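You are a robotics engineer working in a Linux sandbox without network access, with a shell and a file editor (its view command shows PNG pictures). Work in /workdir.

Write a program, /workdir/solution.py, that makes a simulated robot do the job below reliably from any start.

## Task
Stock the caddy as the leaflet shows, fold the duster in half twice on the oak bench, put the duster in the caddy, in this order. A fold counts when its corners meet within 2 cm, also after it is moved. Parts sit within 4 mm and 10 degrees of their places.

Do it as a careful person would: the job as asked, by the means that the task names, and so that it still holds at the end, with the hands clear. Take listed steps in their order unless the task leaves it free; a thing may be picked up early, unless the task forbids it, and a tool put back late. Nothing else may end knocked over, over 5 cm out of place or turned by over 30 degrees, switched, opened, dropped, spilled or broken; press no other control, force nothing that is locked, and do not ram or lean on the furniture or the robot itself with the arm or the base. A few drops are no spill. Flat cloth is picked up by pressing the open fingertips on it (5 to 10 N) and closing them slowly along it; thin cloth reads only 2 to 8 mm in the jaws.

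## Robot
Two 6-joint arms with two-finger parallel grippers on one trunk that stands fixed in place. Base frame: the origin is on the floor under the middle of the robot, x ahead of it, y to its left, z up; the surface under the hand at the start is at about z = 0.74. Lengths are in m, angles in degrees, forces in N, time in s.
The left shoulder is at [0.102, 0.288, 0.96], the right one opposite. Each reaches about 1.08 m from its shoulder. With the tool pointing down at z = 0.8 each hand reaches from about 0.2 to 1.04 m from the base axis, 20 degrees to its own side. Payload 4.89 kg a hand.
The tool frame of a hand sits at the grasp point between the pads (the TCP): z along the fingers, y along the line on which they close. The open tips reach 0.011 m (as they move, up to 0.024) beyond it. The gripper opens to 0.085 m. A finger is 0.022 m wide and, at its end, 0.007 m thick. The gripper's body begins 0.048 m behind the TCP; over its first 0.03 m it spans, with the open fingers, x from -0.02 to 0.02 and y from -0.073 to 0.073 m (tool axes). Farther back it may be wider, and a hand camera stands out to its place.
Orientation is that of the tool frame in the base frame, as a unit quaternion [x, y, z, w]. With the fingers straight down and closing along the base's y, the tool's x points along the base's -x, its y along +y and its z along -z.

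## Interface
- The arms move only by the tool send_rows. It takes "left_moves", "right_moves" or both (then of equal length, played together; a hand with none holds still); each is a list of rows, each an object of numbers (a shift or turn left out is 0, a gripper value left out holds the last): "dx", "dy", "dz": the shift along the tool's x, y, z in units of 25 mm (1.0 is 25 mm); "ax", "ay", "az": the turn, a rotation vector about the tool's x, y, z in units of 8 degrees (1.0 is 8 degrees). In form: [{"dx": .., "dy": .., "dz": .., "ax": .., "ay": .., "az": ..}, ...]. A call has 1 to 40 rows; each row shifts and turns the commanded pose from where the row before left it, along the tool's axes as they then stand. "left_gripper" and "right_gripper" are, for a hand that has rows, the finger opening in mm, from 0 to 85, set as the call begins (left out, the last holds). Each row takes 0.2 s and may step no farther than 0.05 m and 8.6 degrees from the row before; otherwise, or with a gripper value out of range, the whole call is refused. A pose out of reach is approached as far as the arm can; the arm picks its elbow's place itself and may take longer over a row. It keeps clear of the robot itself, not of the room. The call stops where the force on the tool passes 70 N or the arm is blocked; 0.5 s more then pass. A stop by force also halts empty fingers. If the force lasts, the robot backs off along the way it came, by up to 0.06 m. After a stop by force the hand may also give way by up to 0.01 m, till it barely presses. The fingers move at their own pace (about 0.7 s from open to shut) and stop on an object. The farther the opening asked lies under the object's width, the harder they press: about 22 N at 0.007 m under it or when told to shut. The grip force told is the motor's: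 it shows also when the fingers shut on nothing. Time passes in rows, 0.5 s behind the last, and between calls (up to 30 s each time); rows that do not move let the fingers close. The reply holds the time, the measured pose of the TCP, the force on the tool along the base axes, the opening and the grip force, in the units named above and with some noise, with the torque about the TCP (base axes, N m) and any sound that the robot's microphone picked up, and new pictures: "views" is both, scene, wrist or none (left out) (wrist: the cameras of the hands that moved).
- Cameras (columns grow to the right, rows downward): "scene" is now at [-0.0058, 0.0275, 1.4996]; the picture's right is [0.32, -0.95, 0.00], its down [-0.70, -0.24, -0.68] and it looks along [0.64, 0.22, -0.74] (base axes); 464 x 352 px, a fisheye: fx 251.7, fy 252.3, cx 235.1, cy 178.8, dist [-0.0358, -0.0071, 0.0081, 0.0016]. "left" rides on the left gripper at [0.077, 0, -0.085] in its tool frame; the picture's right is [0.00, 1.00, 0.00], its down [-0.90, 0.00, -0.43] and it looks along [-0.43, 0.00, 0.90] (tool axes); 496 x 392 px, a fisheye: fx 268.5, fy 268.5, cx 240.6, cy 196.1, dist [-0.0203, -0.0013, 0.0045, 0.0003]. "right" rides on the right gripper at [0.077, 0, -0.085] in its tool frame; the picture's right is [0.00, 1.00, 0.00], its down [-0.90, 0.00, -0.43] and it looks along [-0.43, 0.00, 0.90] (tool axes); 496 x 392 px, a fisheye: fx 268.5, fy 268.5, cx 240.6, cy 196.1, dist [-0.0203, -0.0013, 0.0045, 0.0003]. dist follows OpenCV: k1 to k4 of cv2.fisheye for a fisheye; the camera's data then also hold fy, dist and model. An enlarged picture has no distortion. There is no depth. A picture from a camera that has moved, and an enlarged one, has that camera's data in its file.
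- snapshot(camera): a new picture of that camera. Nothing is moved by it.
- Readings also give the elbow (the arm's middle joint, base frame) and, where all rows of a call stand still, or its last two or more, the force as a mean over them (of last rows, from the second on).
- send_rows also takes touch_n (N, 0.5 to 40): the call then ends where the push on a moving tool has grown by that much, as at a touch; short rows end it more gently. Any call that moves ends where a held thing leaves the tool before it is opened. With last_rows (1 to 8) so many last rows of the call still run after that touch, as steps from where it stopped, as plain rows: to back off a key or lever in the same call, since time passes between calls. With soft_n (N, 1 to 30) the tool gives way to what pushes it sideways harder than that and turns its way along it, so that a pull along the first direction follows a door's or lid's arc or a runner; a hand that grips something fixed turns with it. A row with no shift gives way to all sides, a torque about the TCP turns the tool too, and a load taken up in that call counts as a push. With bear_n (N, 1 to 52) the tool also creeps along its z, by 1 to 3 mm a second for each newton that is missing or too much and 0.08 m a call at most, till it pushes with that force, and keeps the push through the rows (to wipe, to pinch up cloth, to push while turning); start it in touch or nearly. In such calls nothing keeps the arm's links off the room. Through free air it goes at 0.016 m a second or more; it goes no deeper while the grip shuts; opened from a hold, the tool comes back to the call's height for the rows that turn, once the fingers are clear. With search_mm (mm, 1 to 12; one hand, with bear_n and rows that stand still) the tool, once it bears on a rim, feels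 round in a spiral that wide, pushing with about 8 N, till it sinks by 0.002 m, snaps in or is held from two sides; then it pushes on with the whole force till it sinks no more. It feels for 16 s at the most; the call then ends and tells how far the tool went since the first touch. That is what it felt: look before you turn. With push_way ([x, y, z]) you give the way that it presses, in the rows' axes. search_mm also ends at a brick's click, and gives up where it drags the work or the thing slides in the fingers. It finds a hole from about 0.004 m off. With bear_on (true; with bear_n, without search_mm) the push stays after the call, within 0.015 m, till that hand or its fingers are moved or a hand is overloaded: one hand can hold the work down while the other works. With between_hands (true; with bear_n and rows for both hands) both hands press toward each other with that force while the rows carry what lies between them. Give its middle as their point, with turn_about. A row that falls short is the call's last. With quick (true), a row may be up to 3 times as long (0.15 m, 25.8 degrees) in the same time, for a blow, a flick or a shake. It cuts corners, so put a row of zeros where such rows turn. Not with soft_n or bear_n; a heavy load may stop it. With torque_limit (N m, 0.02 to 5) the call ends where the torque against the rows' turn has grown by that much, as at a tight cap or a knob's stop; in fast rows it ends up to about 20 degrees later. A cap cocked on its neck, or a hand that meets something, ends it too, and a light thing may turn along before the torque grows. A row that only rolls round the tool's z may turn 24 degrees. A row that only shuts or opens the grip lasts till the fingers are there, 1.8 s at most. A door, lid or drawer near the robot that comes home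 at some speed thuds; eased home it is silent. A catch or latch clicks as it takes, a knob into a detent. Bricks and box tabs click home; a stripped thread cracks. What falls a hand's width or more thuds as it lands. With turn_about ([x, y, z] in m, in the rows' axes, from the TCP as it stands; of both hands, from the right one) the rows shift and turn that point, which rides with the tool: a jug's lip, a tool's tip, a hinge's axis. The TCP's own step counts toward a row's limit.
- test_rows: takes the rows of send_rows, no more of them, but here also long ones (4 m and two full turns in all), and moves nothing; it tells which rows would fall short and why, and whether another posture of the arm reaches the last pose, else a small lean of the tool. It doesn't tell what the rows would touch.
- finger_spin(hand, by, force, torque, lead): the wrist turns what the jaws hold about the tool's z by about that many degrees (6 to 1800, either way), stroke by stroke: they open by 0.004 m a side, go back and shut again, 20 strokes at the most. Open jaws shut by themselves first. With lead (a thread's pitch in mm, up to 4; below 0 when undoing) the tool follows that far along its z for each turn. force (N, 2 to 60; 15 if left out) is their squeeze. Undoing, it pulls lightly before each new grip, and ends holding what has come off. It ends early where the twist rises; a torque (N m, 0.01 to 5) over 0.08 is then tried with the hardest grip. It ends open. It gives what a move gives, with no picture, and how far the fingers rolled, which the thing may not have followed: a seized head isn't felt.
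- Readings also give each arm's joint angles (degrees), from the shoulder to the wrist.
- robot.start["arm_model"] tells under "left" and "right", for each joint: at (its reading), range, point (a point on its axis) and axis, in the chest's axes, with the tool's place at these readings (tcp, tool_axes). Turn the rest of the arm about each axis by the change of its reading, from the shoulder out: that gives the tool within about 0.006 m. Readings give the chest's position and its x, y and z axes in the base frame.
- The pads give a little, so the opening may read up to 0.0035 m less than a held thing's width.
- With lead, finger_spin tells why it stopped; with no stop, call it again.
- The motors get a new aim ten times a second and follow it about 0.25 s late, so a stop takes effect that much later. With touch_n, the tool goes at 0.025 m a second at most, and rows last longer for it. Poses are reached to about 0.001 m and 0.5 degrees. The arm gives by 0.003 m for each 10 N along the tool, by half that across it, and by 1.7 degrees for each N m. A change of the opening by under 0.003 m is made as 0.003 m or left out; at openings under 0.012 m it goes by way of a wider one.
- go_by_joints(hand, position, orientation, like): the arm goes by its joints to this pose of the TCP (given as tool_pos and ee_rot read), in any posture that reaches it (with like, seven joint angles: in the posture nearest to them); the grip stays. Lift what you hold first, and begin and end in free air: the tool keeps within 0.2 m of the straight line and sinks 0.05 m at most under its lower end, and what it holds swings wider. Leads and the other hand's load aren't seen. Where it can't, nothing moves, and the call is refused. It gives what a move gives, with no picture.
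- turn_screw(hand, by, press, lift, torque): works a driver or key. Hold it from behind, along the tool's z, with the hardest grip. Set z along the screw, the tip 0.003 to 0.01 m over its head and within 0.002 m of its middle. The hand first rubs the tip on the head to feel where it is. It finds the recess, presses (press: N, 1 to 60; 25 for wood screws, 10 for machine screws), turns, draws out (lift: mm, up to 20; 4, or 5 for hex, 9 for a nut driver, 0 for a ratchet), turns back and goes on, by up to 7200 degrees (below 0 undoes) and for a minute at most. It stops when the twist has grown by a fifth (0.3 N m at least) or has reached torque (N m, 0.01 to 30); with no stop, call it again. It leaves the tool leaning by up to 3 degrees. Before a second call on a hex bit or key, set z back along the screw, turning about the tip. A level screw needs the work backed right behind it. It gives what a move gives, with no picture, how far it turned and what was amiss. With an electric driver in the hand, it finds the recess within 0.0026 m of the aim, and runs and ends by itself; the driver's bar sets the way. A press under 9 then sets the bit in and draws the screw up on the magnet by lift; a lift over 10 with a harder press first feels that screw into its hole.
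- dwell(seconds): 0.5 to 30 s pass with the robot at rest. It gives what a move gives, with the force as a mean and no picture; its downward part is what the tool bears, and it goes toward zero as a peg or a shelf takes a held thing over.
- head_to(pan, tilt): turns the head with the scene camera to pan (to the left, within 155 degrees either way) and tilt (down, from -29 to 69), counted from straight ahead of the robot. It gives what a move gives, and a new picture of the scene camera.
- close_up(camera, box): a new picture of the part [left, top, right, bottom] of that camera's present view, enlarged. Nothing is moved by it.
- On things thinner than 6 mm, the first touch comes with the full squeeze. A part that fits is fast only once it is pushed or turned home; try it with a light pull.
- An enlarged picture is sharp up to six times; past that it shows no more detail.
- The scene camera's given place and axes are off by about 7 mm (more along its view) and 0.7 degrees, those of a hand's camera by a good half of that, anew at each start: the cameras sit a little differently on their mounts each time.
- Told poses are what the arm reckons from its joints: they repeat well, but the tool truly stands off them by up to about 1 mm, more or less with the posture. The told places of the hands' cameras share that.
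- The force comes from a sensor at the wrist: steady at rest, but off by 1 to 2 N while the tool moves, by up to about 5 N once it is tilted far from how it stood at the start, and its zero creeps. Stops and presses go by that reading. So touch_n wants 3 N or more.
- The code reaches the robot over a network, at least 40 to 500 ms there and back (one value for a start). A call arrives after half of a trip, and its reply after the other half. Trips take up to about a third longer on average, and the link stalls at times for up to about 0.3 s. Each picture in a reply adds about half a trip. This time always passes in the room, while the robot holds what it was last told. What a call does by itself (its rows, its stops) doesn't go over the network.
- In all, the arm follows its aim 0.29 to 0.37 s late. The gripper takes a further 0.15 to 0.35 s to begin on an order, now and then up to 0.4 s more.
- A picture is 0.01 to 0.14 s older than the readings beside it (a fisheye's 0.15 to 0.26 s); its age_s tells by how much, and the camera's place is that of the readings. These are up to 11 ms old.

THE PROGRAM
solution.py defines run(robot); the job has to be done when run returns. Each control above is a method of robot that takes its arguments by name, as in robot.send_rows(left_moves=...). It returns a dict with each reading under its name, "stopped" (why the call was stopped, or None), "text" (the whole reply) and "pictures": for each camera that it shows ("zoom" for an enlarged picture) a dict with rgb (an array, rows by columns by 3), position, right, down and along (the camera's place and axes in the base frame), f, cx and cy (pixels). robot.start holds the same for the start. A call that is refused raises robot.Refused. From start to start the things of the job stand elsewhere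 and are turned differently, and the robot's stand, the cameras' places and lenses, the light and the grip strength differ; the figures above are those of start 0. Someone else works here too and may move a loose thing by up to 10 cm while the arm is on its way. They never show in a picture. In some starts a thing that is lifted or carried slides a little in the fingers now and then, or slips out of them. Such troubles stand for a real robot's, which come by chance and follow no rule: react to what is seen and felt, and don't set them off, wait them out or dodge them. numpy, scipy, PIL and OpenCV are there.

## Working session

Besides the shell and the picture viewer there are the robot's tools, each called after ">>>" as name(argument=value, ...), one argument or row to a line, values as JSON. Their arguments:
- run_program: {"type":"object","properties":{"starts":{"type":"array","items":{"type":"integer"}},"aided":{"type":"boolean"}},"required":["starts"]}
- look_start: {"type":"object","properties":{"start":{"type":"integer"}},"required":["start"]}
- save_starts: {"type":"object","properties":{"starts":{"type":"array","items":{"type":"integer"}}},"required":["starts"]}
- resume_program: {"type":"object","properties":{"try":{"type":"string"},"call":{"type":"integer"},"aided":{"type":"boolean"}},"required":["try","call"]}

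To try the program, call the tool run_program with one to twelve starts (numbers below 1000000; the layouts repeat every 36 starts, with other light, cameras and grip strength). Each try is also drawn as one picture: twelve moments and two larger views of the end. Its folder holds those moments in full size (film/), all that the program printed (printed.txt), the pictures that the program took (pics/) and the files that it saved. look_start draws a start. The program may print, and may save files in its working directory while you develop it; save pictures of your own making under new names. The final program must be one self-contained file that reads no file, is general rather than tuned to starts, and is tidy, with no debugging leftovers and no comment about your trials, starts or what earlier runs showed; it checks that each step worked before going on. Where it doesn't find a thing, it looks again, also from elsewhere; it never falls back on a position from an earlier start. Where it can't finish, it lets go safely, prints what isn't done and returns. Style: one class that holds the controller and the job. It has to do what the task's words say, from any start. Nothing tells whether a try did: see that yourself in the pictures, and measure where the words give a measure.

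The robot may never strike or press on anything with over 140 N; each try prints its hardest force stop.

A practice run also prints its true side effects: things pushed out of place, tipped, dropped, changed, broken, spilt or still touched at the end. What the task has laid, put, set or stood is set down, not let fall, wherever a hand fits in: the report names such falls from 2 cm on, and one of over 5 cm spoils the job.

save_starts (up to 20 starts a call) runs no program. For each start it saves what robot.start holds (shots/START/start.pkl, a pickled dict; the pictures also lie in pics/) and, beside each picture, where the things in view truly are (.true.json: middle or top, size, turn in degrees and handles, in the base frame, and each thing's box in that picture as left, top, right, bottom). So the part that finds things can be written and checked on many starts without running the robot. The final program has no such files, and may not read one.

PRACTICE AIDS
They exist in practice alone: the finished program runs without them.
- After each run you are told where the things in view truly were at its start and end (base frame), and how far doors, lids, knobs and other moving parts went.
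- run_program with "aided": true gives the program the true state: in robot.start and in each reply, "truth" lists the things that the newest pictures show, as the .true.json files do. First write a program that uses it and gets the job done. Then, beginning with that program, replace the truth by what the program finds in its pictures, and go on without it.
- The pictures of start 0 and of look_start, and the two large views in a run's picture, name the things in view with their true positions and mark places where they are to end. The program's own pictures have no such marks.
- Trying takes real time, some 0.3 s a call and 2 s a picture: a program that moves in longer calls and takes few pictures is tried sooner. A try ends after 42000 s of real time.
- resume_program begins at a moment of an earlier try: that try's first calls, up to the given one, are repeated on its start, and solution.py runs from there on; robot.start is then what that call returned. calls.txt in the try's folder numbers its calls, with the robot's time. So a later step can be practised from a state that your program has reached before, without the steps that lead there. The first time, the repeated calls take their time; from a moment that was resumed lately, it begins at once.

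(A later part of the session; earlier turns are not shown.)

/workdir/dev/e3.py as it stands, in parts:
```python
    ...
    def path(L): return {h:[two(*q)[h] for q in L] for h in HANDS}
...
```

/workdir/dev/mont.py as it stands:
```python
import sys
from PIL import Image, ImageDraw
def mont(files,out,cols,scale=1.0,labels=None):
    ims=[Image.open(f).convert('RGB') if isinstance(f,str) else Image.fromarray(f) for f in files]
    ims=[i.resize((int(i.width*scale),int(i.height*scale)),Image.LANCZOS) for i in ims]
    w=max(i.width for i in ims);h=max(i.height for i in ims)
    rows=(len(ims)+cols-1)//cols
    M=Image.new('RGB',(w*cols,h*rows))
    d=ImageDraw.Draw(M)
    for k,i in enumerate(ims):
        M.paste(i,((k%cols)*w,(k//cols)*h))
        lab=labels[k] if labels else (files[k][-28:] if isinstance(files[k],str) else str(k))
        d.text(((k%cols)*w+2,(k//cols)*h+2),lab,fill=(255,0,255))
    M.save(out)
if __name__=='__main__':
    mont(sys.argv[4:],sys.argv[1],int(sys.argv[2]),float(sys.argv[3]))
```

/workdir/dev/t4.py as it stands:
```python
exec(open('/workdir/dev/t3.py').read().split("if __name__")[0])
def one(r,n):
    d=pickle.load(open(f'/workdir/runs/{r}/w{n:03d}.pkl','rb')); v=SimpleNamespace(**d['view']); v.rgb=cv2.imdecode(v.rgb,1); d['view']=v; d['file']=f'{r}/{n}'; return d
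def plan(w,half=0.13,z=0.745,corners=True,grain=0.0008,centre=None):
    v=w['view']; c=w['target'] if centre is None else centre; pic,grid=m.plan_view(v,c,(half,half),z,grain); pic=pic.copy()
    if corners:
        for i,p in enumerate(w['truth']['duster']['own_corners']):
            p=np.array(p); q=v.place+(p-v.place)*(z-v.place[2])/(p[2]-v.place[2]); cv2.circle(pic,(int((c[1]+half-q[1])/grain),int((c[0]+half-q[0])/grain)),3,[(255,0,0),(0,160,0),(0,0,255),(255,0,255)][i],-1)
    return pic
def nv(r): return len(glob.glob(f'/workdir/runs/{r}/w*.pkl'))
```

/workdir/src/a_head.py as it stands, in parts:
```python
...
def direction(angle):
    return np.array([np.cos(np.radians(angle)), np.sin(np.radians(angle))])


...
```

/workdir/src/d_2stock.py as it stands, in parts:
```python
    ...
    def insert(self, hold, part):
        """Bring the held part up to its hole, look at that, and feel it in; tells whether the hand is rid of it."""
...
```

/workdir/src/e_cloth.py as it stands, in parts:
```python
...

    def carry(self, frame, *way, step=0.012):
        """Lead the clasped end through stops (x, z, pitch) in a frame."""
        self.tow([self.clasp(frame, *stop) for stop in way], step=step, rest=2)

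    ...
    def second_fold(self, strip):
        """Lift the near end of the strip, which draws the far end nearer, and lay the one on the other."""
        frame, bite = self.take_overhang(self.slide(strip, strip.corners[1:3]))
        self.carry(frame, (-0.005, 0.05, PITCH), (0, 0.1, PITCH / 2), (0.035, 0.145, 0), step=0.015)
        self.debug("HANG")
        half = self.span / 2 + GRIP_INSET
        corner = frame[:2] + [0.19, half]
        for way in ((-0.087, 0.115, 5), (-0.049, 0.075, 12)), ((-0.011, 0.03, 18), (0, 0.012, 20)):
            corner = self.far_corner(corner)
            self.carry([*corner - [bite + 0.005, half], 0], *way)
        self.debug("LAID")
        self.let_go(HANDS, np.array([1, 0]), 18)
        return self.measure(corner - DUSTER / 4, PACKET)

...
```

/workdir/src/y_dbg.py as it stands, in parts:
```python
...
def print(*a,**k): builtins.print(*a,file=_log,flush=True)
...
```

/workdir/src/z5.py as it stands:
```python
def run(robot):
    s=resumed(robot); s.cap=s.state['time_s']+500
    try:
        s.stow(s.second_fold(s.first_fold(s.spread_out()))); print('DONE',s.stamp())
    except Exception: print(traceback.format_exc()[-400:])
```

```bash
cd /workdir && cat src/b_1caddy.py src/b_2parts.py; cat dev/cc.py dev/v.py dev/k.py dev/mk2.sh
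```

```text
CADDY = np.array([0.264, 0.212])     # along and across its own axes
CADDY_Z = 0.77
HOLE_Z = 0.7685                      # where the chamfer of a hole ends
HOLES = np.array([[0.102, 0.076], [0.102, 0.024], [0.102, -0.030], [0.102, -0.078]])
HOLE_RADII = np.array([0.01275, 0.01375, 0.01475, 0.00975])
HOLE_DEPTH = 0.016
WELL = np.array([-0.027, 0.0])
WELL_SIDE = 0.198


def placed(frame, points):
    """Base-frame xy of points that are given in a frame [x, y, yaw]."""
    return frame[:2] + np.asarray(points) @ [direction(frame[2]), direction(frame[2] + 90)]


def rectangle(frame, size):
    return placed(frame, np.array([[1, 1], [-1, 1], [-1, -1], [1, -1]]) * size / 2)


def match_caddy(view, centre, half, grain=0.002):
    """Frame of the pale tray with its rim, its shaded well and its row of holes, and how well it matches."""
    def fine(levels):
        return np.float32(levels - cv2.GaussianBlur(levels, (0, 0), 6))

    picture, grid = plan_view(view, centre, half, CADDY_Z, grain)
    blue = fine(np.log(np.where(is_duster(picture), picture[..., 0] * 0.9, picture[..., 2]) + 20.0)).clip(-0.2, 0.2)
    steps = np.arange(0.18, -0.181, -grain)
    around = np.stack(np.meshgrid(steps, steps, indexing="ij"), -1)
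    best = (0.0, None)
    for yaw in np.arange(-45, 46, 1.5):
        own = placed(np.array([0, 0, -yaw]), around)
        beyond = (np.abs(own) > CADDY / 2).any(-1)
        in_hole = (np.linalg.norm(own[..., None, :] - HOLES, axis=-1) < HOLE_RADII).any(-1)
        from_wall = (WELL_SIDE / 2 - np.abs(own - WELL)).min(-1)
        shade = np.select([beyond, in_hole, from_wall > 0], [0, 0.5, np.interp(from_wall, [0.003, 0.015], [0.5, 0.9])], 1)
        _, score, _, (column, row) = cv2.minMaxLoc(cv2.matchTemplate(blue, fine(shade), cv2.TM_CCORR_NORMED))
        if score > best[0]:
            best = (score, np.r_[grid[row, column] - 0.179, yaw])
    return best[::-1]


def fit_hole(view, centre, radius):
    """Middle of the dark round hole near centre; None if there is none."""
    picture, grid = plan_view(view, centre, (radius + 0.02,) * 2, HOLE_Z)
    reach = int(radius * 1000) + 4
    disc = np.hypot(*np.indices((2 * reach + 1,) * 2) - reach) > radius * 1000
    column, row = cv2.minMaxLoc(cv2.matchTemplate(picture[..., 1], np.uint8(disc), cv2.TM_CCOEFF_NORMED))[3]
    centre = grid[row + reach, column + reach]
    light = cv2.GaussianBlur(np.log(view.rgb.mean(-1) + 8), (0, 0), 1)
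    rays = direction(np.arange(0, 360, 6)).T
    for slack in (0.004, 0.002):
        steps = radius + np.arange(-slack, slack, 0.0001)
        points = centre + rays[:, None] * steps[:, None]
        pixels = project(view, np.dstack([points, np.full(points.shape[:2], HOLE_Z)]))
        rise = gaussian_filter1d(map_coordinates(light, pixels.T[::-1], order=1).T, 4, order=1)
        rim = points[np.arange(len(rays)), rise.argmax(1)]
        fit = least_squares(lambda p: (np.hypot(*(rim - p[:2]).T) - p[2]) * 1000, [*centre, radius],
                            loss="cauchy", f_scale=0.4)
        centre = fit.x[:2]
    round_enough = np.mean(np.abs(fit.fun) < 0.8) > 0.7 and abs(fit.x[2] - radius) < 0.0015
    return centre if round_enough and np.median(rise.max(1)) > 0.006 else None


def remounted(view, error):
    """The view from a camera that is shifted and turned by error, along its own axes."""
    return SimpleNamespace(**dict(vars(view), place=view.place + view.axes @ error[:3],
                                  axes=view.axes @ Rotation.from_rotvec(error[3:]).as_matrix()))


def front_edge(views, centre):
    """The x of the step in colour that runs across the bench and stays in place from view to view."""
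    steps = []
    for view in views:
        picture, grid = plan_view(view, centre, (0.16, 0.2), BENCH_Z)
        slope = gaussian_filter1d(np.log(picture + 8.0), 2, axis=0, order=1)
        steps.append(np.abs(np.median(slope, axis=1)).sum(-1))
    return grid[np.argmax(np.min(steps, axis=0)), 0, 0]


COLOURS = (None, "red", "green", "blue", "white", "dark", "metal", "bristle")
UP = np.array([0.0, 0.0, 1.0])
MIDDLE = 0.04           # from a part's foot to about its middle


def make_part(name, hole, rest, *rings):
    """A solid of revolution that lies at a tilt of rest; rings are (height, radius, colour above) in mm."""
    heights, radii = np.array([ring[:2] for ring in rings], float).T / 1000
    return SimpleNamespace(name=name, hole=hole, rest=rest, heights=heights, radii=radii, width=2 * radii.max(),
                           middles=(heights[1:] + heights[:-1]) / 2,
                           colours=[COLOURS.index(ring[2]) for ring in rings[:-1]])


PARTS = [
    make_part("brush", 0, 90, (0, 12, "dark"), (36, 12, None), (36.5, 10.5, "metal"), (46, 10.5, "bristle"),
              (73, 12, "dark"), (75, 10.5)),
    make_part("air puffer", 1, 80, (0, 13, "red"), (16, 13, "red"), (26, 19, "red"), (38, 20.5, "red"), (50, 18, "red"),
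              (59, 11, "red"), (62, 4, "dark"), (92, 2)),
    make_part("cleaner bottle", 2, 90, (0, 14, "white"), (18, 14, "blue"), (44, 14, "white"), (50, 14, "white"),
              (57, 9, "blue"), (72, 9)),
    make_part("swab tube", 3, 90, (0, 9, "green"), (56, 9.2, "white"), (68, 9.5)),
]


def colour_evidence(view, scale):
    """A layer for each of COLOURS: 1 where a small thing has that colour, -1 where it has not."""
    def square(size):
        return np.ones((int(size * scale) | 1,) * 2, np.uint8)

    red, yellow, light = hues(view.rgb, 0.8)
    shade = cv2.morphologyEx(light, cv2.MORPH_BLACKHAT, square(0.04))
    shine = cv2.morphologyEx(light, cv2.MORPH_TOPHAT, square(0.04))
    rough = cv2.GaussianBlur(np.hypot(*np.gradient(light)), (0, 0), 0.001 * scale) * scale / 1000
    dark = (shade - 0.42) / 0.2 - np.maximum(0, (yellow - 0.3) / 0.12) - np.maximum(0, (-red - 0.08) / 0.1)
    white = np.minimum.reduce([(0.4 - red - yellow) / 0.1, (red + 0.1) / 0.05, (shine - 0.17) / 0.12])
    layers = np.clip([
        0 * red,
        np.minimum((red - 0.62) / 0.15, (red - yellow - 0.2) / 0.15),
        np.minimum.reduce([(yellow - red - 0.57) / 0.08, (-red - 0.05) / 0.08, yellow / 0.05]),
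        np.minimum((-red - yellow - 0.35) / 0.15, -yellow / 0.1),
        white,
        dark,
        np.maximum(white, np.minimum((rough - 0.06) / 0.04, 0.3)),
        np.minimum.reduce([(rough - 0.03) / 0.04, (red + 0.05) / 0.1, (0.55 - yellow) / 0.1]).clip(-0.7, 0.5),
    ], -1, 1)
    return layers


def drawing(view, part, foot, axis):
    """The pixels (rows, columns) that the part would cover in the view, and its colour at each."""
    side = unit(np.cross(axis, [0.6, 0.3, 0.7]))
    circle = direction(np.arange(0, 360, 22.5)).T @ [side, np.cross(axis, side)]
    points = foot + part.heights[:, None, None] * axis + part.radii[:, None, None] * circle
    if np.min((points - view.place) @ view.axes[:, 2]) < 0.02:
        return np.zeros((3, 0), int)
    pixels = project(view, points)
    low = np.clip(pixels.min((0, 1)), 0, np.subtract(view.rgb.shape[1::-1], 1)).astype(int)
    high = np.clip(pixels.max((0, 1)) + 2, low + 1, view.rgb.shape[1::-1]).astype(int)
    drawn = np.zeros((high - low)[::-1], np.uint8)
    pixels = np.int32((pixels - low).clip(-1e4, 1e4) * 16)
    for band in np.argsort(-np.abs(part.middles - (view.place - foot) @ axis)):
        cv2.fillConvexPoly(drawn, cv2.convexHull(pixels[band:band + 2].reshape(-1, 2)), part.colours[band], shift=4)
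    rows, columns = np.nonzero(drawn)
    return rows + low[1], columns + low[0], drawn[rows, columns]


def agreement(view, part, foot, axis):
    """Summed evidence, in square mm, over the part as it would look in the view; and the area summed."""
    rows, columns, colours = drawing(view, part, foot, axis)
    return np.array([view.evidence[colours, rows, columns].sum(), len(rows)]) * (1000 / view.scale) ** 2


def balls(part, foot, axis):
    """Balls [x, y, z, radius] that fill a part."""
    return [[*(foot + h * axis), np.interp(h, part.heights, part.radii)]
            for h in np.linspace(0.011, part.heights[-1] - 0.005, 7)]


def hand_balls(part, play):
    """Balls that fill a hand, in its tool frame, whose jaws stand that far off the part."""
    jaw = part.width / 2 + play
    finger = ((jaw + 0.002, 0.013, 0.012), (jaw + 0.008, -0.01, 0.015), (jaw + 0.02, -0.04, 0.02))
    return ([[0, side * y, z, r] for side in (-1, 1) for y, z, r in finger]
            + [[0, 0, -0.09, 0.04], [0, 0, -0.17, 0.05], [0.065, 0, -0.085, 0.02], [-0.045, 0, -0.11, 0.02]])


def lowest_z(goal, load, things):
    """How low the TCP may be at a pose for the load's balls to pass over the bench, the board and the things."""
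    centres = at(goal, 0) + rotation(goal).apply(load[:, :3])
    apart = things[:, :3] - centres[:, None]
    overlap = (load[:, 3:] + things[:, 3] + 0.012) ** 2 - (apart[..., :2] ** 2).sum(-1)
    over_things = np.where(overlap > 0, apart[..., 2] + np.sqrt(np.abs(overlap)) + 0.012, 0).max()
    return max(over_things, (BENCH_Z + 0.018 + load[:, 3] - centres[:, 2]).max())


def part_guesses(view, part):
    """Poses (foot, axis) that would put a band of the part onto a patch of its colour."""
    for colour in set(part.colours) & set(range(1, 6)):
        _, _, sizes, middles = cv2.connectedComponentsWithStats(np.uint8(view.evidence[colour] > 0.3))
        areas = sizes[:, 4] / view.scale ** 2
        bands = part.middles[np.equal(part.colours, colour)]
        for i in [i for i in np.argsort(-areas) if i and 0.00008 < areas[i] < 0.003][:6]:
            ray = view.axes @ [*(middles[i] - view.centre) / view.focus, 1]
            for along in bands if len(bands) < 3 else [bands.mean()]:
                stances = [(UP, along + lift) for lift in (0, 0.01)]
                stances += [(at(direction(a), 0), part.width / 2 + lift) for a in range(0, 360, 30) for lift in (0, 0.025)]
                for axis, height in stances:
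                    yield view.place + ray * (BENCH_Z + height - view.place[2]) / ray[2] - along * axis, axis


def leaning(tilt, pointing):
    return at(direction(pointing) * np.sin(np.radians(tilt)), np.cos(np.radians(tilt)))


def make_hold(hand, along, depth, angle):
    """How a part sits in a hand: its foot and axis in the tool frame, and its angle to the fingers."""
    axis = -leaning(angle, 0)
    return SimpleNamespace(hand=hand, angle=angle, axis=axis, foot=depth * UP - along * axis)


def refine_part(views, part, middle, axis, turns):
    """The pose near the given one that agrees best with the views; the axis may swing along turns."""
    def posed(p):
        turned = unit(axis + 0.2 * p[3:] @ turns)
        return middle + 0.006 * p[:3] - MIDDLE * turned, turned

    count = 3 + len(turns)
    best = minimize(lambda p: -sum(agreement(view, part, *posed(p))[0] for view in views), np.zeros(count),
                    method="Nelder-Mead", options=dict(initial_simplex=np.eye(count + 1, count) - 0.2, xatol=0.03, fatol=3))
    foot, axis = posed(best.x)
    total, area = np.transpose([agreement(view, part, foot, axis) for view in views])
    return SimpleNamespace(foot=foot, axis=axis, middle=foot + MIDDLE * axis, tilt=np.degrees(np.arccos(axis[2])),
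                           total=total.sum(), quality=total / np.maximum(area, 250))


def locate_part(views, part):
    """Where the part is in views from two sides; None if they do not show it."""
    guesses = [guess for view in views for guess in part_guesses(view, part)]
    guesses.sort(key=lambda guess: -sum(agreement(view, part, *guess)[0] for view in views))
    chosen = guesses[:3] + [guess for guess in guesses[3:] if guess[1] is UP][:1]
    fits = [refine_part(views, part, foot + MIDDLE * axis, axis, np.linalg.svd(axis[None])[2][1:]) for foot, axis in chosen]
    best = max(fits, key=lambda fit: fit.total, default=None)
    if best is None:
        return None
    pointing = heading(best.axis)
    if best.tilt < 30:
        steady = refine_part(views, part, best.middle, UP, np.zeros((0, 3)))
    else:
        steady = refine_part(views, part, best.middle, leaning(part.rest, pointing), leaning(90, pointing + 90)[None])
    return steady if steady.total > 0.85 * best.total else best
import sys,glob,re,ast,numpy as np
for d in sorted(glob.glob('runs/'+sys.argv[1]+'*')):
    L=open(d+'/log.txt').read().split('\n'); print(d[5:])
    for i,l in enumerate(L):
        if l.startswith('MEASURE') and 'TRUE' in L[i+1]:
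            C=np.array(ast.literal_eval(re.search(r'TRUE (\[\[.*?\]\])',L[i+1]).group(1))); tag=l.split()[1]
            e=re.search(r'edges (\[.*?\]) stray (\S+) gaps (\[.*?\])',l); E=np.round(ast.literal_eval(e.group(1))).astype(int).tolist()
            D=np.linalg.norm(C[:,None]-C,axis=-1)
            if tag=='first_fold':
                o=np.argsort(C[:,0]); pr=[sorted(o[:2],key=lambda k:C[k,2]),sorted(o[2:],key=lambda k:C[k,2])]
                print('  F1',*[f"{a}{b} d{np.round(C[b,:2]-C[a,:2]).astype(int).tolist()} z{C[a,2]:.0f},{C[b,2]:.0f}" for a,b in pr],E,e.group(2))
            else:
                m=C.mean(0); print('  F2' if tag=='second_fold' else '  ST',*[f"{k}:{C[k,0]-m[0]:.0f},{C[k,1]-m[1]:.0f},{C[k,2]:.0f}" for k in range(4)],f'max {D.max():.0f} xy {np.linalg.norm(C[:,None,:2]-C[:,:2],axis=-1).max():.0f}',E,e.group(2))
exec(open('/workdir/dev/t4.py').read())
from PIL import Image
import sys,re; sys.path.insert(0,'/workdir/dev')
from mont import mont
F=[]
for pat in sys.argv[1:]:
  for p in sorted(glob.glob(f'/workdir/runs/{pat}*')):
    r=p.split('/')[-1]
    for l in open(p+'/log.txt'):
        if 'truth:' in l or l.startswith(('SURVEY','MEASURE run')): continue
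        print(re.sub(r' rel .*','',l.rstrip())[:260])
    F+=[cv2.resize(np.array(Image.open(f).convert('RGB')),(400,360)) for f in sorted(glob.glob(p+'/s[0-9]*.png'))]+[cv2.resize(plan(one(r,k),0.19),(360,360)) for k in range(2,nv(r)+1)]
mont(F,"/tmp/a.png",min(len(F),5),0.68)
exec(open('/workdir/dev/t4.py').read())
import sys,re,ast; sys.path.insert(0,'/workdir/dev')
from mont import mont
F=[]
for r in sys.argv[1:]:
    L=open(f'/workdir/runs/{r}/log.txt').read().split('\n'); W={}
    for i,l in enumerate(L):
        if l.startswith(('SHEET','MEASURE')): W[l.split()[l[0]=='M']]=int(L[i+1].split()[-1])
    def crop(w,c,h=0.04,g=0.0005): return plan(w,h,z=0.743,grain=g,centre=np.array(c))
    w=one(r,W['SHEET']); F.append(cv2.resize(plan(w,0.2,grain=0.001,centre=np.mean(w['truth']['duster']['own_corners'],0)),(160,160),interpolation=cv2.INTER_AREA)); C=np.array(w['truth']['duster']['own_corners'])
    far=C[np.argsort(-C[:,0])[:2]]; far=far[np.argsort(-far[:,1])]; F+=[crop(w,c) for c in far]
    w=one(r,W['first_fold']); C=np.array(w['truth']['duster']['own_corners']); o=np.argsort(-C[:,0]); F+=[crop(w,C[o[:2]].mean(0)),crop(w,C[o[2:]].mean(0))]
    for t in('second_fold','stow'):
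        w=one(r,W[t]); F.append(crop(w,np.mean(w['truth']['duster']['own_corners'],0)))
    w=one(r,W['stow']); F.append(cv2.resize(plan(w,0.12,grain=0.001,z=0.75),(160,160),interpolation=cv2.INTER_AREA))
mont(F,"/tmp/a.png",8,1)
#!/bin/bash
cd /workdir/src; cat a_head.py $(ls b_*.py 2>/dev/null) c_motion.py $(ls d_*.py 2>/dev/null) e_cloth.py $(ls f_*.py 2>/dev/null) "$@" > ../solution.py; python3 -m py_compile ../solution.py
```

```bash
cd /workdir && sed -i 's/def carry(self, frame/def lead(self, frame/; s/self\.carry(/self.lead(/' src/e_cloth.py && grep -c "self.lead(" src/e_cloth.py && cat src/*.py | grep -o "^    def [a-z_]*" | sort | uniq -d; bash dev/mk2.sh y_dbg.py y_state.py z5.py && echo ok
```

```text
7
    def __init__
    def calibrate
    def call
    def debug
    def enlarge
    def far_corner
    def find_caddy
    def follow
    def has_slid
    def holding
    def insert
    def let_go
    def map_bench
    def measure
    def pick
    def pinch
    def release
    def rows
    def scan
    def survey
    def tow
ok
```

>>> resume_program(
  try="064_start235",
  call=75,
  aided=true,
)

```text
start 235: the program ran to its end; ended at 391 s after 94 calls; force stops 0; side effects: none; picture: runs/065_start235/film.png
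truly, at the start (base frame, m): stubby brush middle [0.449, 0.42, 0.786], turned 143.0 degrees; air puffer middle [0.629, 0.445, 0.795], turned 53.0 degrees; cleaner bottle middle [0.52, 0.475, 0.785], turned 163.0 degrees; swab tube middle [0.573, 0.465, 0.783], turned -62.0 degrees; duster middle [0.647, 0.155, 0.759], its own corners [[0.586, 0.107, 0.741], [0.547, 0.196, 0.747], [0.656, 0.119, 0.786], [0.716, 0.085, 0.741]], 21% lying open; caddy top [0.521, -0.175, 0.746], turned -90.0 degrees; cleaning job board middle [0.539, 0.432, 0.744], turned -96.0 degrees; caddy middle [0.548, -0.175, 0.755], turned -90.0 degrees; leaflet middle [0.846, 0.233, 0.873], turned -81.0 degrees
truly, at the end (base frame, m): stubby brush middle [0.449, 0.42, 0.786], turned 143.0 degrees; air puffer middle [0.629, 0.445, 0.795], turned 53.0 degrees; cleaner bottle middle [0.52, 0.475, 0.785], turned 163.0 degrees; swab tube middle [0.573, 0.465, 0.783], turned -62.0 degrees; duster middle [0.502, -0.18, 0.753], its own corners [[0.433, -0.249, 0.751], [0.435, -0.252, 0.748], [0.436, -0.253, 0.747], [0.447, -0.257, 0.747]], 24% lying open; oak bench top [0.678, 0.13, 0.74], turned -90.0 degrees; caddy top [0.521, -0.175, 0.746], turned -90.0 degrees; caddy middle [0.548, -0.175, 0.755], turned -90.0 degrees; cleaning job board middle [0.539, 0.432, 0.744], turned -96.0 degrees
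```

```bash
cd /workdir && python dev/v.py 065_
```

```text
STATE 064_start235
SHEET edges [315.5, 284.6, 312.3, 285.0] stray 5.8 gaps [6.6, 5.3, 1.7, 0.4]
     TRUE [[110.4, -152.7, 11.0], [-140.6, -145.7, 10.0], [-135.6, 165.3, 1.0], [114.4, 153.3, 8.0]] d01,12,23,30,02,13 [251, 311, 250, 306, 402, 393] t 177 real 421 c 3 w 1
PINCH {'left': ([19.6, 144.0], 88, 2.8, 80), 'right': ([10.6, -129.6], 88, 2.8, 80)} ['left', 'right'] t 196 real 479 c 9 w 1
HANG [[24, -24, -158], [-6, -16, -164], [12, 294, -159], [27, 283, -161]] D [32, 311, 19, 307, 318, 301] c 11
LAID [[-141, -26, -29], [-147, -14, -19], [-142, 298, -28], [-149, 291, -31]] D [17, 312, 10, 317, 324, 305] c 14
MEASURE first_fold edges [325.7, 161.4, 314.8, 150.6] stray 9.6 gaps [10.2, 9.2, 1.6, 3.2]
     TRUE [[-100.6, -162.7, 3.0], [-106.6, -150.7, 13.0], [-102.6, 161.3, 4.0], [-108.6, 154.3, 1.0]] d01,12,23,30,02,13 [17, 312, 10, 317, 324, 305] t 220 real 559 c 20 w 2
MEASURE slide edges [162.5, 318.5, 149.1, 304.9] stray 9.3 gaps [4.7, 3.5, 4.1, 7.7]
     TRUE [[-191.6, -14.7, -17.0], [-187.6, -6.7, 4.0], [122.4, -10.7, 4.0], [116.4, -4.7, 1.0]] d01,12,23,30,02,13 [23, 310, 9, 309, 315, 304] t 249 real 631 c 31 w 3
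JUT [19.3, 26.3]
JAWS [[0, 133, 0], [2, 140, -1], [304, 136, -24], [298, 142, -27]] open [2.8, 2.4]
HANG [[2, 131, 1], [3, 139, -4], [215, 134, -166], [209, 140, -169]] D [9, 267, 9, 268, 271, 264] c 43
FAR [81.5, -11.5] [[75.4, -10.7, 1.0], [81.4, -16.7, 4.0]]
FAR [82.0, -10.0] [[74.4, -9.7, 1.0], [80.4, -15.7, 4.0]]
LAID [[1, 132, 1], [0, 139, -3], [21, 141, -33], [16, 147, -35]] D [8, 37, 8, 42, 40, 37] c 48
MEASURE second_fold edges [161.1, 156.9, 161.8, 163.2] stray 4.5 gaps [2.5, 2.2, 6.6, 4.6]
     TRUE [[84.4, -18.7, 11.0], [82.4, -14.7, 5.0], [82.4, -15.7, 3.0], [76.4, -9.7, 1.0]] d01,12,23,30,02,13 [7, 2, 9, 16, 9, 9] t 296 real 794 c 54 w 6
MEASURE slide edges [161.3, 164.5, 160.4, 156.7] stray 3.2 gaps [3.9, 4.7, 3.6, 3.0]
     TRUE [[-186.6, -154.7, 10.0], [-184.6, -159.7, 4.0], [-183.6, -158.7, 2.0], [-175.6, -163.7, -4.0]] d01,12,23,30,02,13 [8, 2, 11, 20, 9, 13] t 321 real 880 c 61 w 7
MEASURE slide edges [161.3, 163.7, 160.7, 153.5] stray 2.9 gaps [1.9, 4.2, 3.5, 3.1]
     TRUE [[-190.6, -154.7, 9.0], [-187.6, -158.7, 2.0], [-187.6, -157.7, 0.0], [-178.6, -162.7, -6.0]] d01,12,23,30,02,13 [9, 2, 12, 21, 10, 13] t 336 real 919 c 68 w 8
JUT [21.9, 22.9]
JAWS [[0, 1, 2], [1, -4, -2], [2, -3, -5], [6, -7, -10]] open [4.1, 4.3]
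HANG [[1, 1, 2], [1, -4, -2], [1, -3, -5], [1, -7, -11]] D [6, 4, 7, 15, 8, 9] c 80
HANG [[1, 0, 2], [1, -5, -2], [0, -3, -5], [1, -8, -11]] D [6, 4, 8, 15, 8, 9] c 84
LAID [[1, 0, 2], [2, -5, -2], [2, -3, -5], [4, -8, -11]] D [6, 4, 8, 16, 8, 10] c 86
MEASURE stow edges [162.6, 140.8, 157.6, 143.9] stray 4.2 gaps [6.4, 4.2, 3.4, 1.8]
     TRUE [[-93.6, -386.7, 11.0], [-91.6, -389.7, 8.0], [-90.6, -390.7, 7.0], [-79.6, -394.7, 7.0]] d01,12,23,30,02,13 [5, 2, 12, 17, 6, 13] t 390 real 1150 c 92 w 9
DONE t 390 real 1150 c 92 w 9
```

View /tmp/a.png

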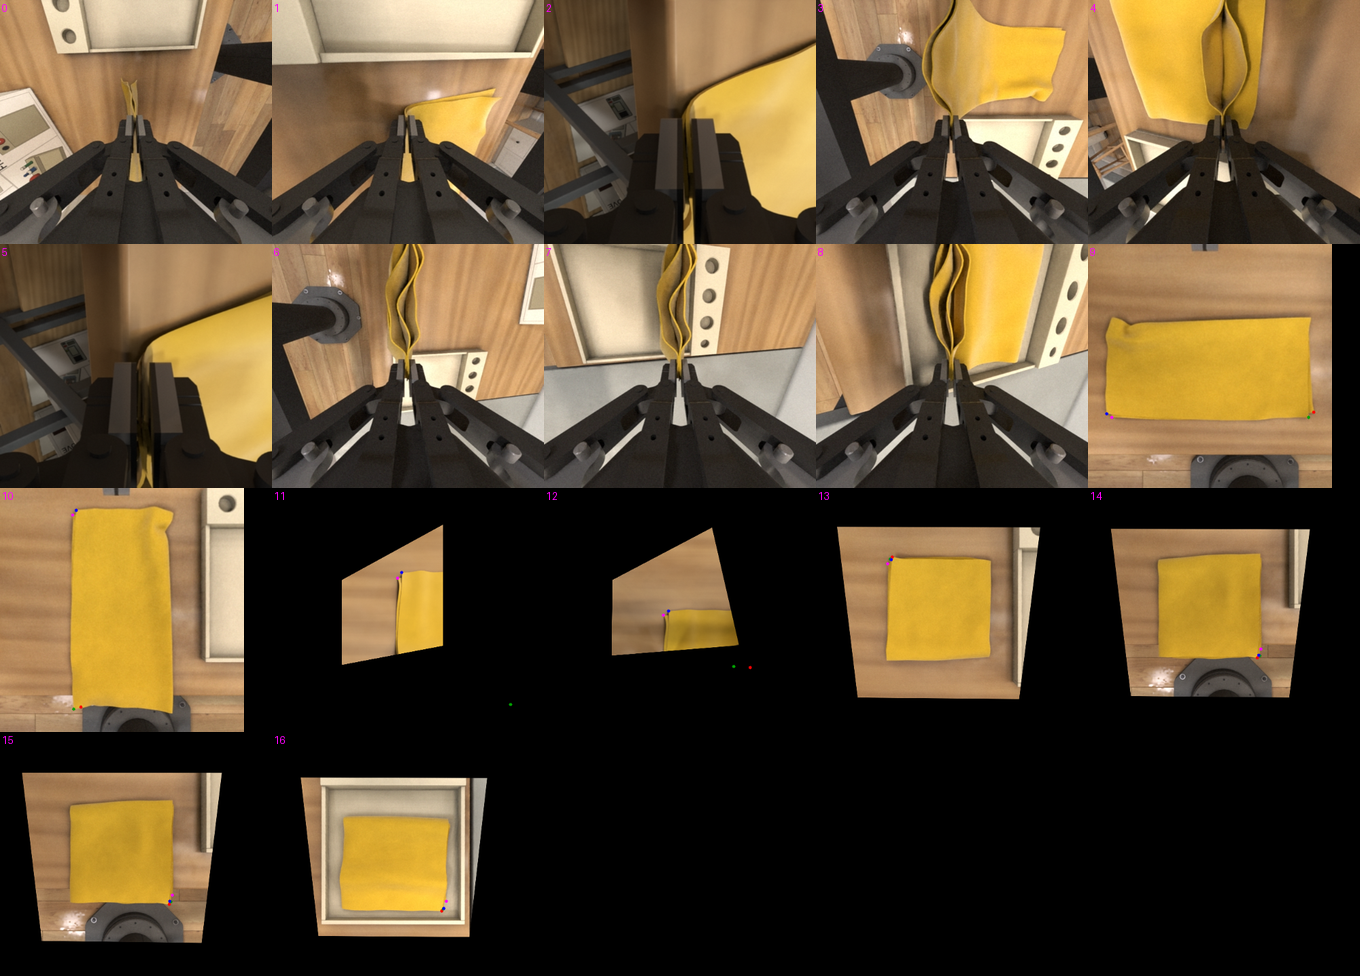

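```bash
cd /workdir && cat > dev/well.py <<'E'
exec(open('/workdir/dev/t4.py').read())
import sys,re,ast
for d in sorted(glob.glob('/workdir/runs/'+sys.argv[1]+'*')):
    L=open(d+'/log.txt').read().split('\n'); r=d.split('/')[-1]
    for i,l in enumerate(L):
        if l.startswith('JUT'): j=l
        if l.startswith('MEASURE slide'): pe=re.search(r'edges (\[.*?\])',l).group(1)
        if l.startswith('MEASURE stow'):
            w=one(r,int(L[i+1].split()[-1])); q=np.array(ast.literal_eval(re.search(r'rel (\[\[.*?\]\])',l).group(1)))/1000+w['work'][:2]
            c=w['caddy']; R=np.array([direction(c[2]),direction(c[2]+90)]); own=((q-c[:2])@R.T-[-0.027,0])*1000
            print(r,'yaw %.0f'%c[2],np.round(own).astype(int).tolist(),pe,j,'z',[round(p[2]*1000-746) for p in w['truth']['duster']['own_corners']])
E
python dev/well.py 064; python dev/well.py 065; cat dev/t4.py | head -30
```

```text
064_start216 yaw -0 [[-91, 79], [-85, -78], [71, -79], [66, 80]] [159.0, 157.7, 160.0, 154.6] JUT [24.1, 20.1] z [3, 1, 13, 4]
064_start217 yaw 0 [[-84, 81], [-83, -77], [74, -82], [74, 76]] [160.1, 154.7, 159.3, 156.4] JUT [24.3, 20.3] z [1, 7, 6, 3]
064_start220 yaw -0 [[-88, 80], [-88, -78], [72, -77], [66, 81]] [160.7, 160.5, 159.8, 158.2] JUT [26.5, 23.8] z [10, 7, 3, 1]
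064_start221 yaw 0 [[-85, 82], [-87, -78], [71, -79], [72, 79]] [158.5, 156.1, 161.7, 156.6] JUT [27.9, 21.9] z [6, 4, 1, 11]
064_start223 yaw 0 [[-85, 80], [-84, -77], [74, -82], [72, 77]] [158.3, 155.2, 161.1, 158.0] JUT [24.7, 18.7] z [15, 9, 4, 1]
064_start227 yaw 0 [[-88, 81], [-87, -78], [72, -77], [69, 81]] [159.2, 155.5, 160.3, 155.8] JUT [25.6, 19.6] z [2, 1, 9, 8]
064_start235 yaw 0 [[-96, 80], [-95, -78], [54, -83], [57, 77]] [159.2, 165.2, 161.7, 155.1] JUT [23.3, 24.3] z [11, 4, 2, 1]
064_start236 yaw -0 [[-87, 88], [-99, -71], [47, -91], [70, 66]] [161.5, 160.8, 161.1, 158.6] JUT [21.0, 22.7] z [25, 24, 20, 20]
064_start237 yaw -0 [[-85, 80], [-84, -78], [75, -79], [73, 80]] [159.1, 157.6, 159.8, 156.4] JUT [25.7, 21.7] z [3, 18, 1, 2]
064_start238 yaw -0 [[-83, 78], [-86, -82], [75, -80], [73, 78]] [160.5, 158.8, 159.4, 156.3] JUT [22.4, 21.4] z [1, 3, 4, 16]
064_start246 yaw -0 [[-88, 79], [-79, -77], [79, -76], [70, 85]] [158.7, 157.8, 161.9, 159.8] JUT [26.0, 17.0] z [15, 1, 3, 13]
064_start249 yaw -0 [[-86, 79], [-80, -77], [75, -81], [71, 80]] [158.2, 157.6, 160.9, 158.5] JUT [25.4, 18.4] z [4, 5, 15, 2]
065_start235 yaw 0 [[-86, 84], [-87, -78], [54, -84], [58, 74]] [161.3, 163.7, 160.7, 153.5] JUT [21.9, 22.9] z [5, 2, 1, 1]
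exec(open('/workdir/dev/t3.py').read().split("if __name__")[0])
def one(r,n):
    d=pickle.load(open(f'/workdir/runs/{r}/w{n:03d}.pkl','rb')); v=SimpleNamespace(**d['view']); v.rgb=cv2.imdecode(v.rgb,1); d['view']=v; d['file']=f'{r}/{n}'; return d
def plan(w,half=0.13,z=0.745,corners=True,grain=0.0008,centre=None):
    v=w['view']; c=w['target'] if centre is None else centre; pic,grid=m.plan_view(v,c,(half,half),z,grain); pic=pic.copy()
    if corners:
        for i,p in enumerate(w['truth']['duster']['own_corners']):
            p=np.array(p); q=v.place+(p-v.place)*(z-v.place[2])/(p[2]-v.place[2]); cv2.circle(pic,(int((c[1]+half-q[1])/grain),int((c[0]+half-q[0])/grain)),3,[(255,0,0),(0,160,0),(0,0,255),(255,0,255)][i],-1)
    return pic
def nv(r): return len(glob.glob(f'/workdir/runs/{r}/w*.pkl'))
```

```bash
cd /workdir && for r in 064_start216 064_start221 064_start235 064_start236 064_start246 064_start249; do echo $r; grep -E "^(HANG|LAID|SHORT|STOP)" runs/$r/log.txt | tail -3 | cut -c1-120; done; python - <<'E'
import sys,glob; sys.path.insert(0,'/workdir/dev')
from mont import mont
from PIL import Image; import numpy as np, cv2
F=[]
for r in ['064_start216','064_start249','064_start235','064_start236']:
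    F+=[cv2.resize(np.array(Image.open(f).convert('RGB')),(400,360)) for f in sorted(glob.glob(f'/workdir/runs/{r}/s[0-9]*.png'))[-2:]]
mont(F,'/tmp/a.png',4,0.8)
E
```

```text
064_start216
HANG [[-1, -6, 0], [0, -4, -6], [2, -2, -4], [1, -4, -3]] D [6, 3, 2, 4, 6, 3] c 164
HANG [[-1, -7, 0], [0, -4, -7], [2, -2, -3], [1, -4, -3]] D [8, 5, 2, 5, 7, 4] c 168
LAID [[0, -6, -1], [2, -3, -7], [4, -2, -3], [2, -4, -2]] D [7, 5, 3, 3, 6, 5] c 170
064_start221
HANG [[1, -6, -4], [0, -7, -5], [-1, 3, -3], [3, -8, -10]] D [2, 10, 14, 7, 9, 6] c 170
HANG [[0, -5, -4], [0, -6, -5], [-1, 4, -3], [3, -7, -10]] D [1, 10, 14, 7, 9, 6] c 174
LAID [[2, -5, -3], [1, -6, -5], [0, 4, -3], [5, -7, -9]] D [2, 10, 13, 7, 9, 6] c 176
064_start235
HANG [[1, 3, 1], [-1, -3, 3], [0, -6, -6], [3, 6, -28]] D [7, 10, 25, 29, 11, 33] c 141
HANG [[1, 3, 2], [-1, -4, 4], [0, -6, -5], [5, 6, -27]] D [8, 9, 26, 29, 11, 33] c 145
LAID [[2, 3, 1], [-1, -4, 2], [1, -6, -6], [10, 6, -26]] D [8, 8, 25, 28, 11, 32] c 147
064_start236
HANG [[1, -2, 0], [3, 1, -8], [1, -2, -12], [2, -6, -11]] D [8, 5, 5, 12, 12, 8] c 157
HANG [[0, -2, 0], [3, 0, -8], [1, -2, -13], [2, -7, -12]] D [9, 6, 5, 13, 13, 8] c 161
LAID [[0, -1, 0], [4, 1, -6], [4, -1, -12], [4, -6, -11]] D [7, 6, 5, 13, 13, 9] c 163
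064_start246
HANG [[2, -6, -7], [1, -4, -11], [0, -6, -6], [1, -5, -6]] D [5, 5, 1, 2, 2, 5] c 152
HANG [[3, -6, -7], [2, -5, -12], [1, -6, -6], [2, -5, -6]] D [5, 6, 1, 2, 2, 6] c 156
LAID [[4, -5, -5], [4, -4, -10], [2, -5, -5], [3, -4, -5]] D [5, 5, 1, 1, 2, 5] c 158
064_start249
HANG [[1, -8, -7], [1, -5, -3], [3, -5, -8], [1, -7, -10]] D [5, 5, 3, 3, 4, 7] c 139
HANG [[1, -7, -6], [1, -4, -3], [3, -4, -8], [1, -6, -10]] D [4, 5, 3, 4, 4, 7] c 143
LAID [[3, -8, -6], [2, -5, -2], [5, -5, -7], [4, -7, -10]] D [5, 6, 4, 4, 4, 8] c 145
```

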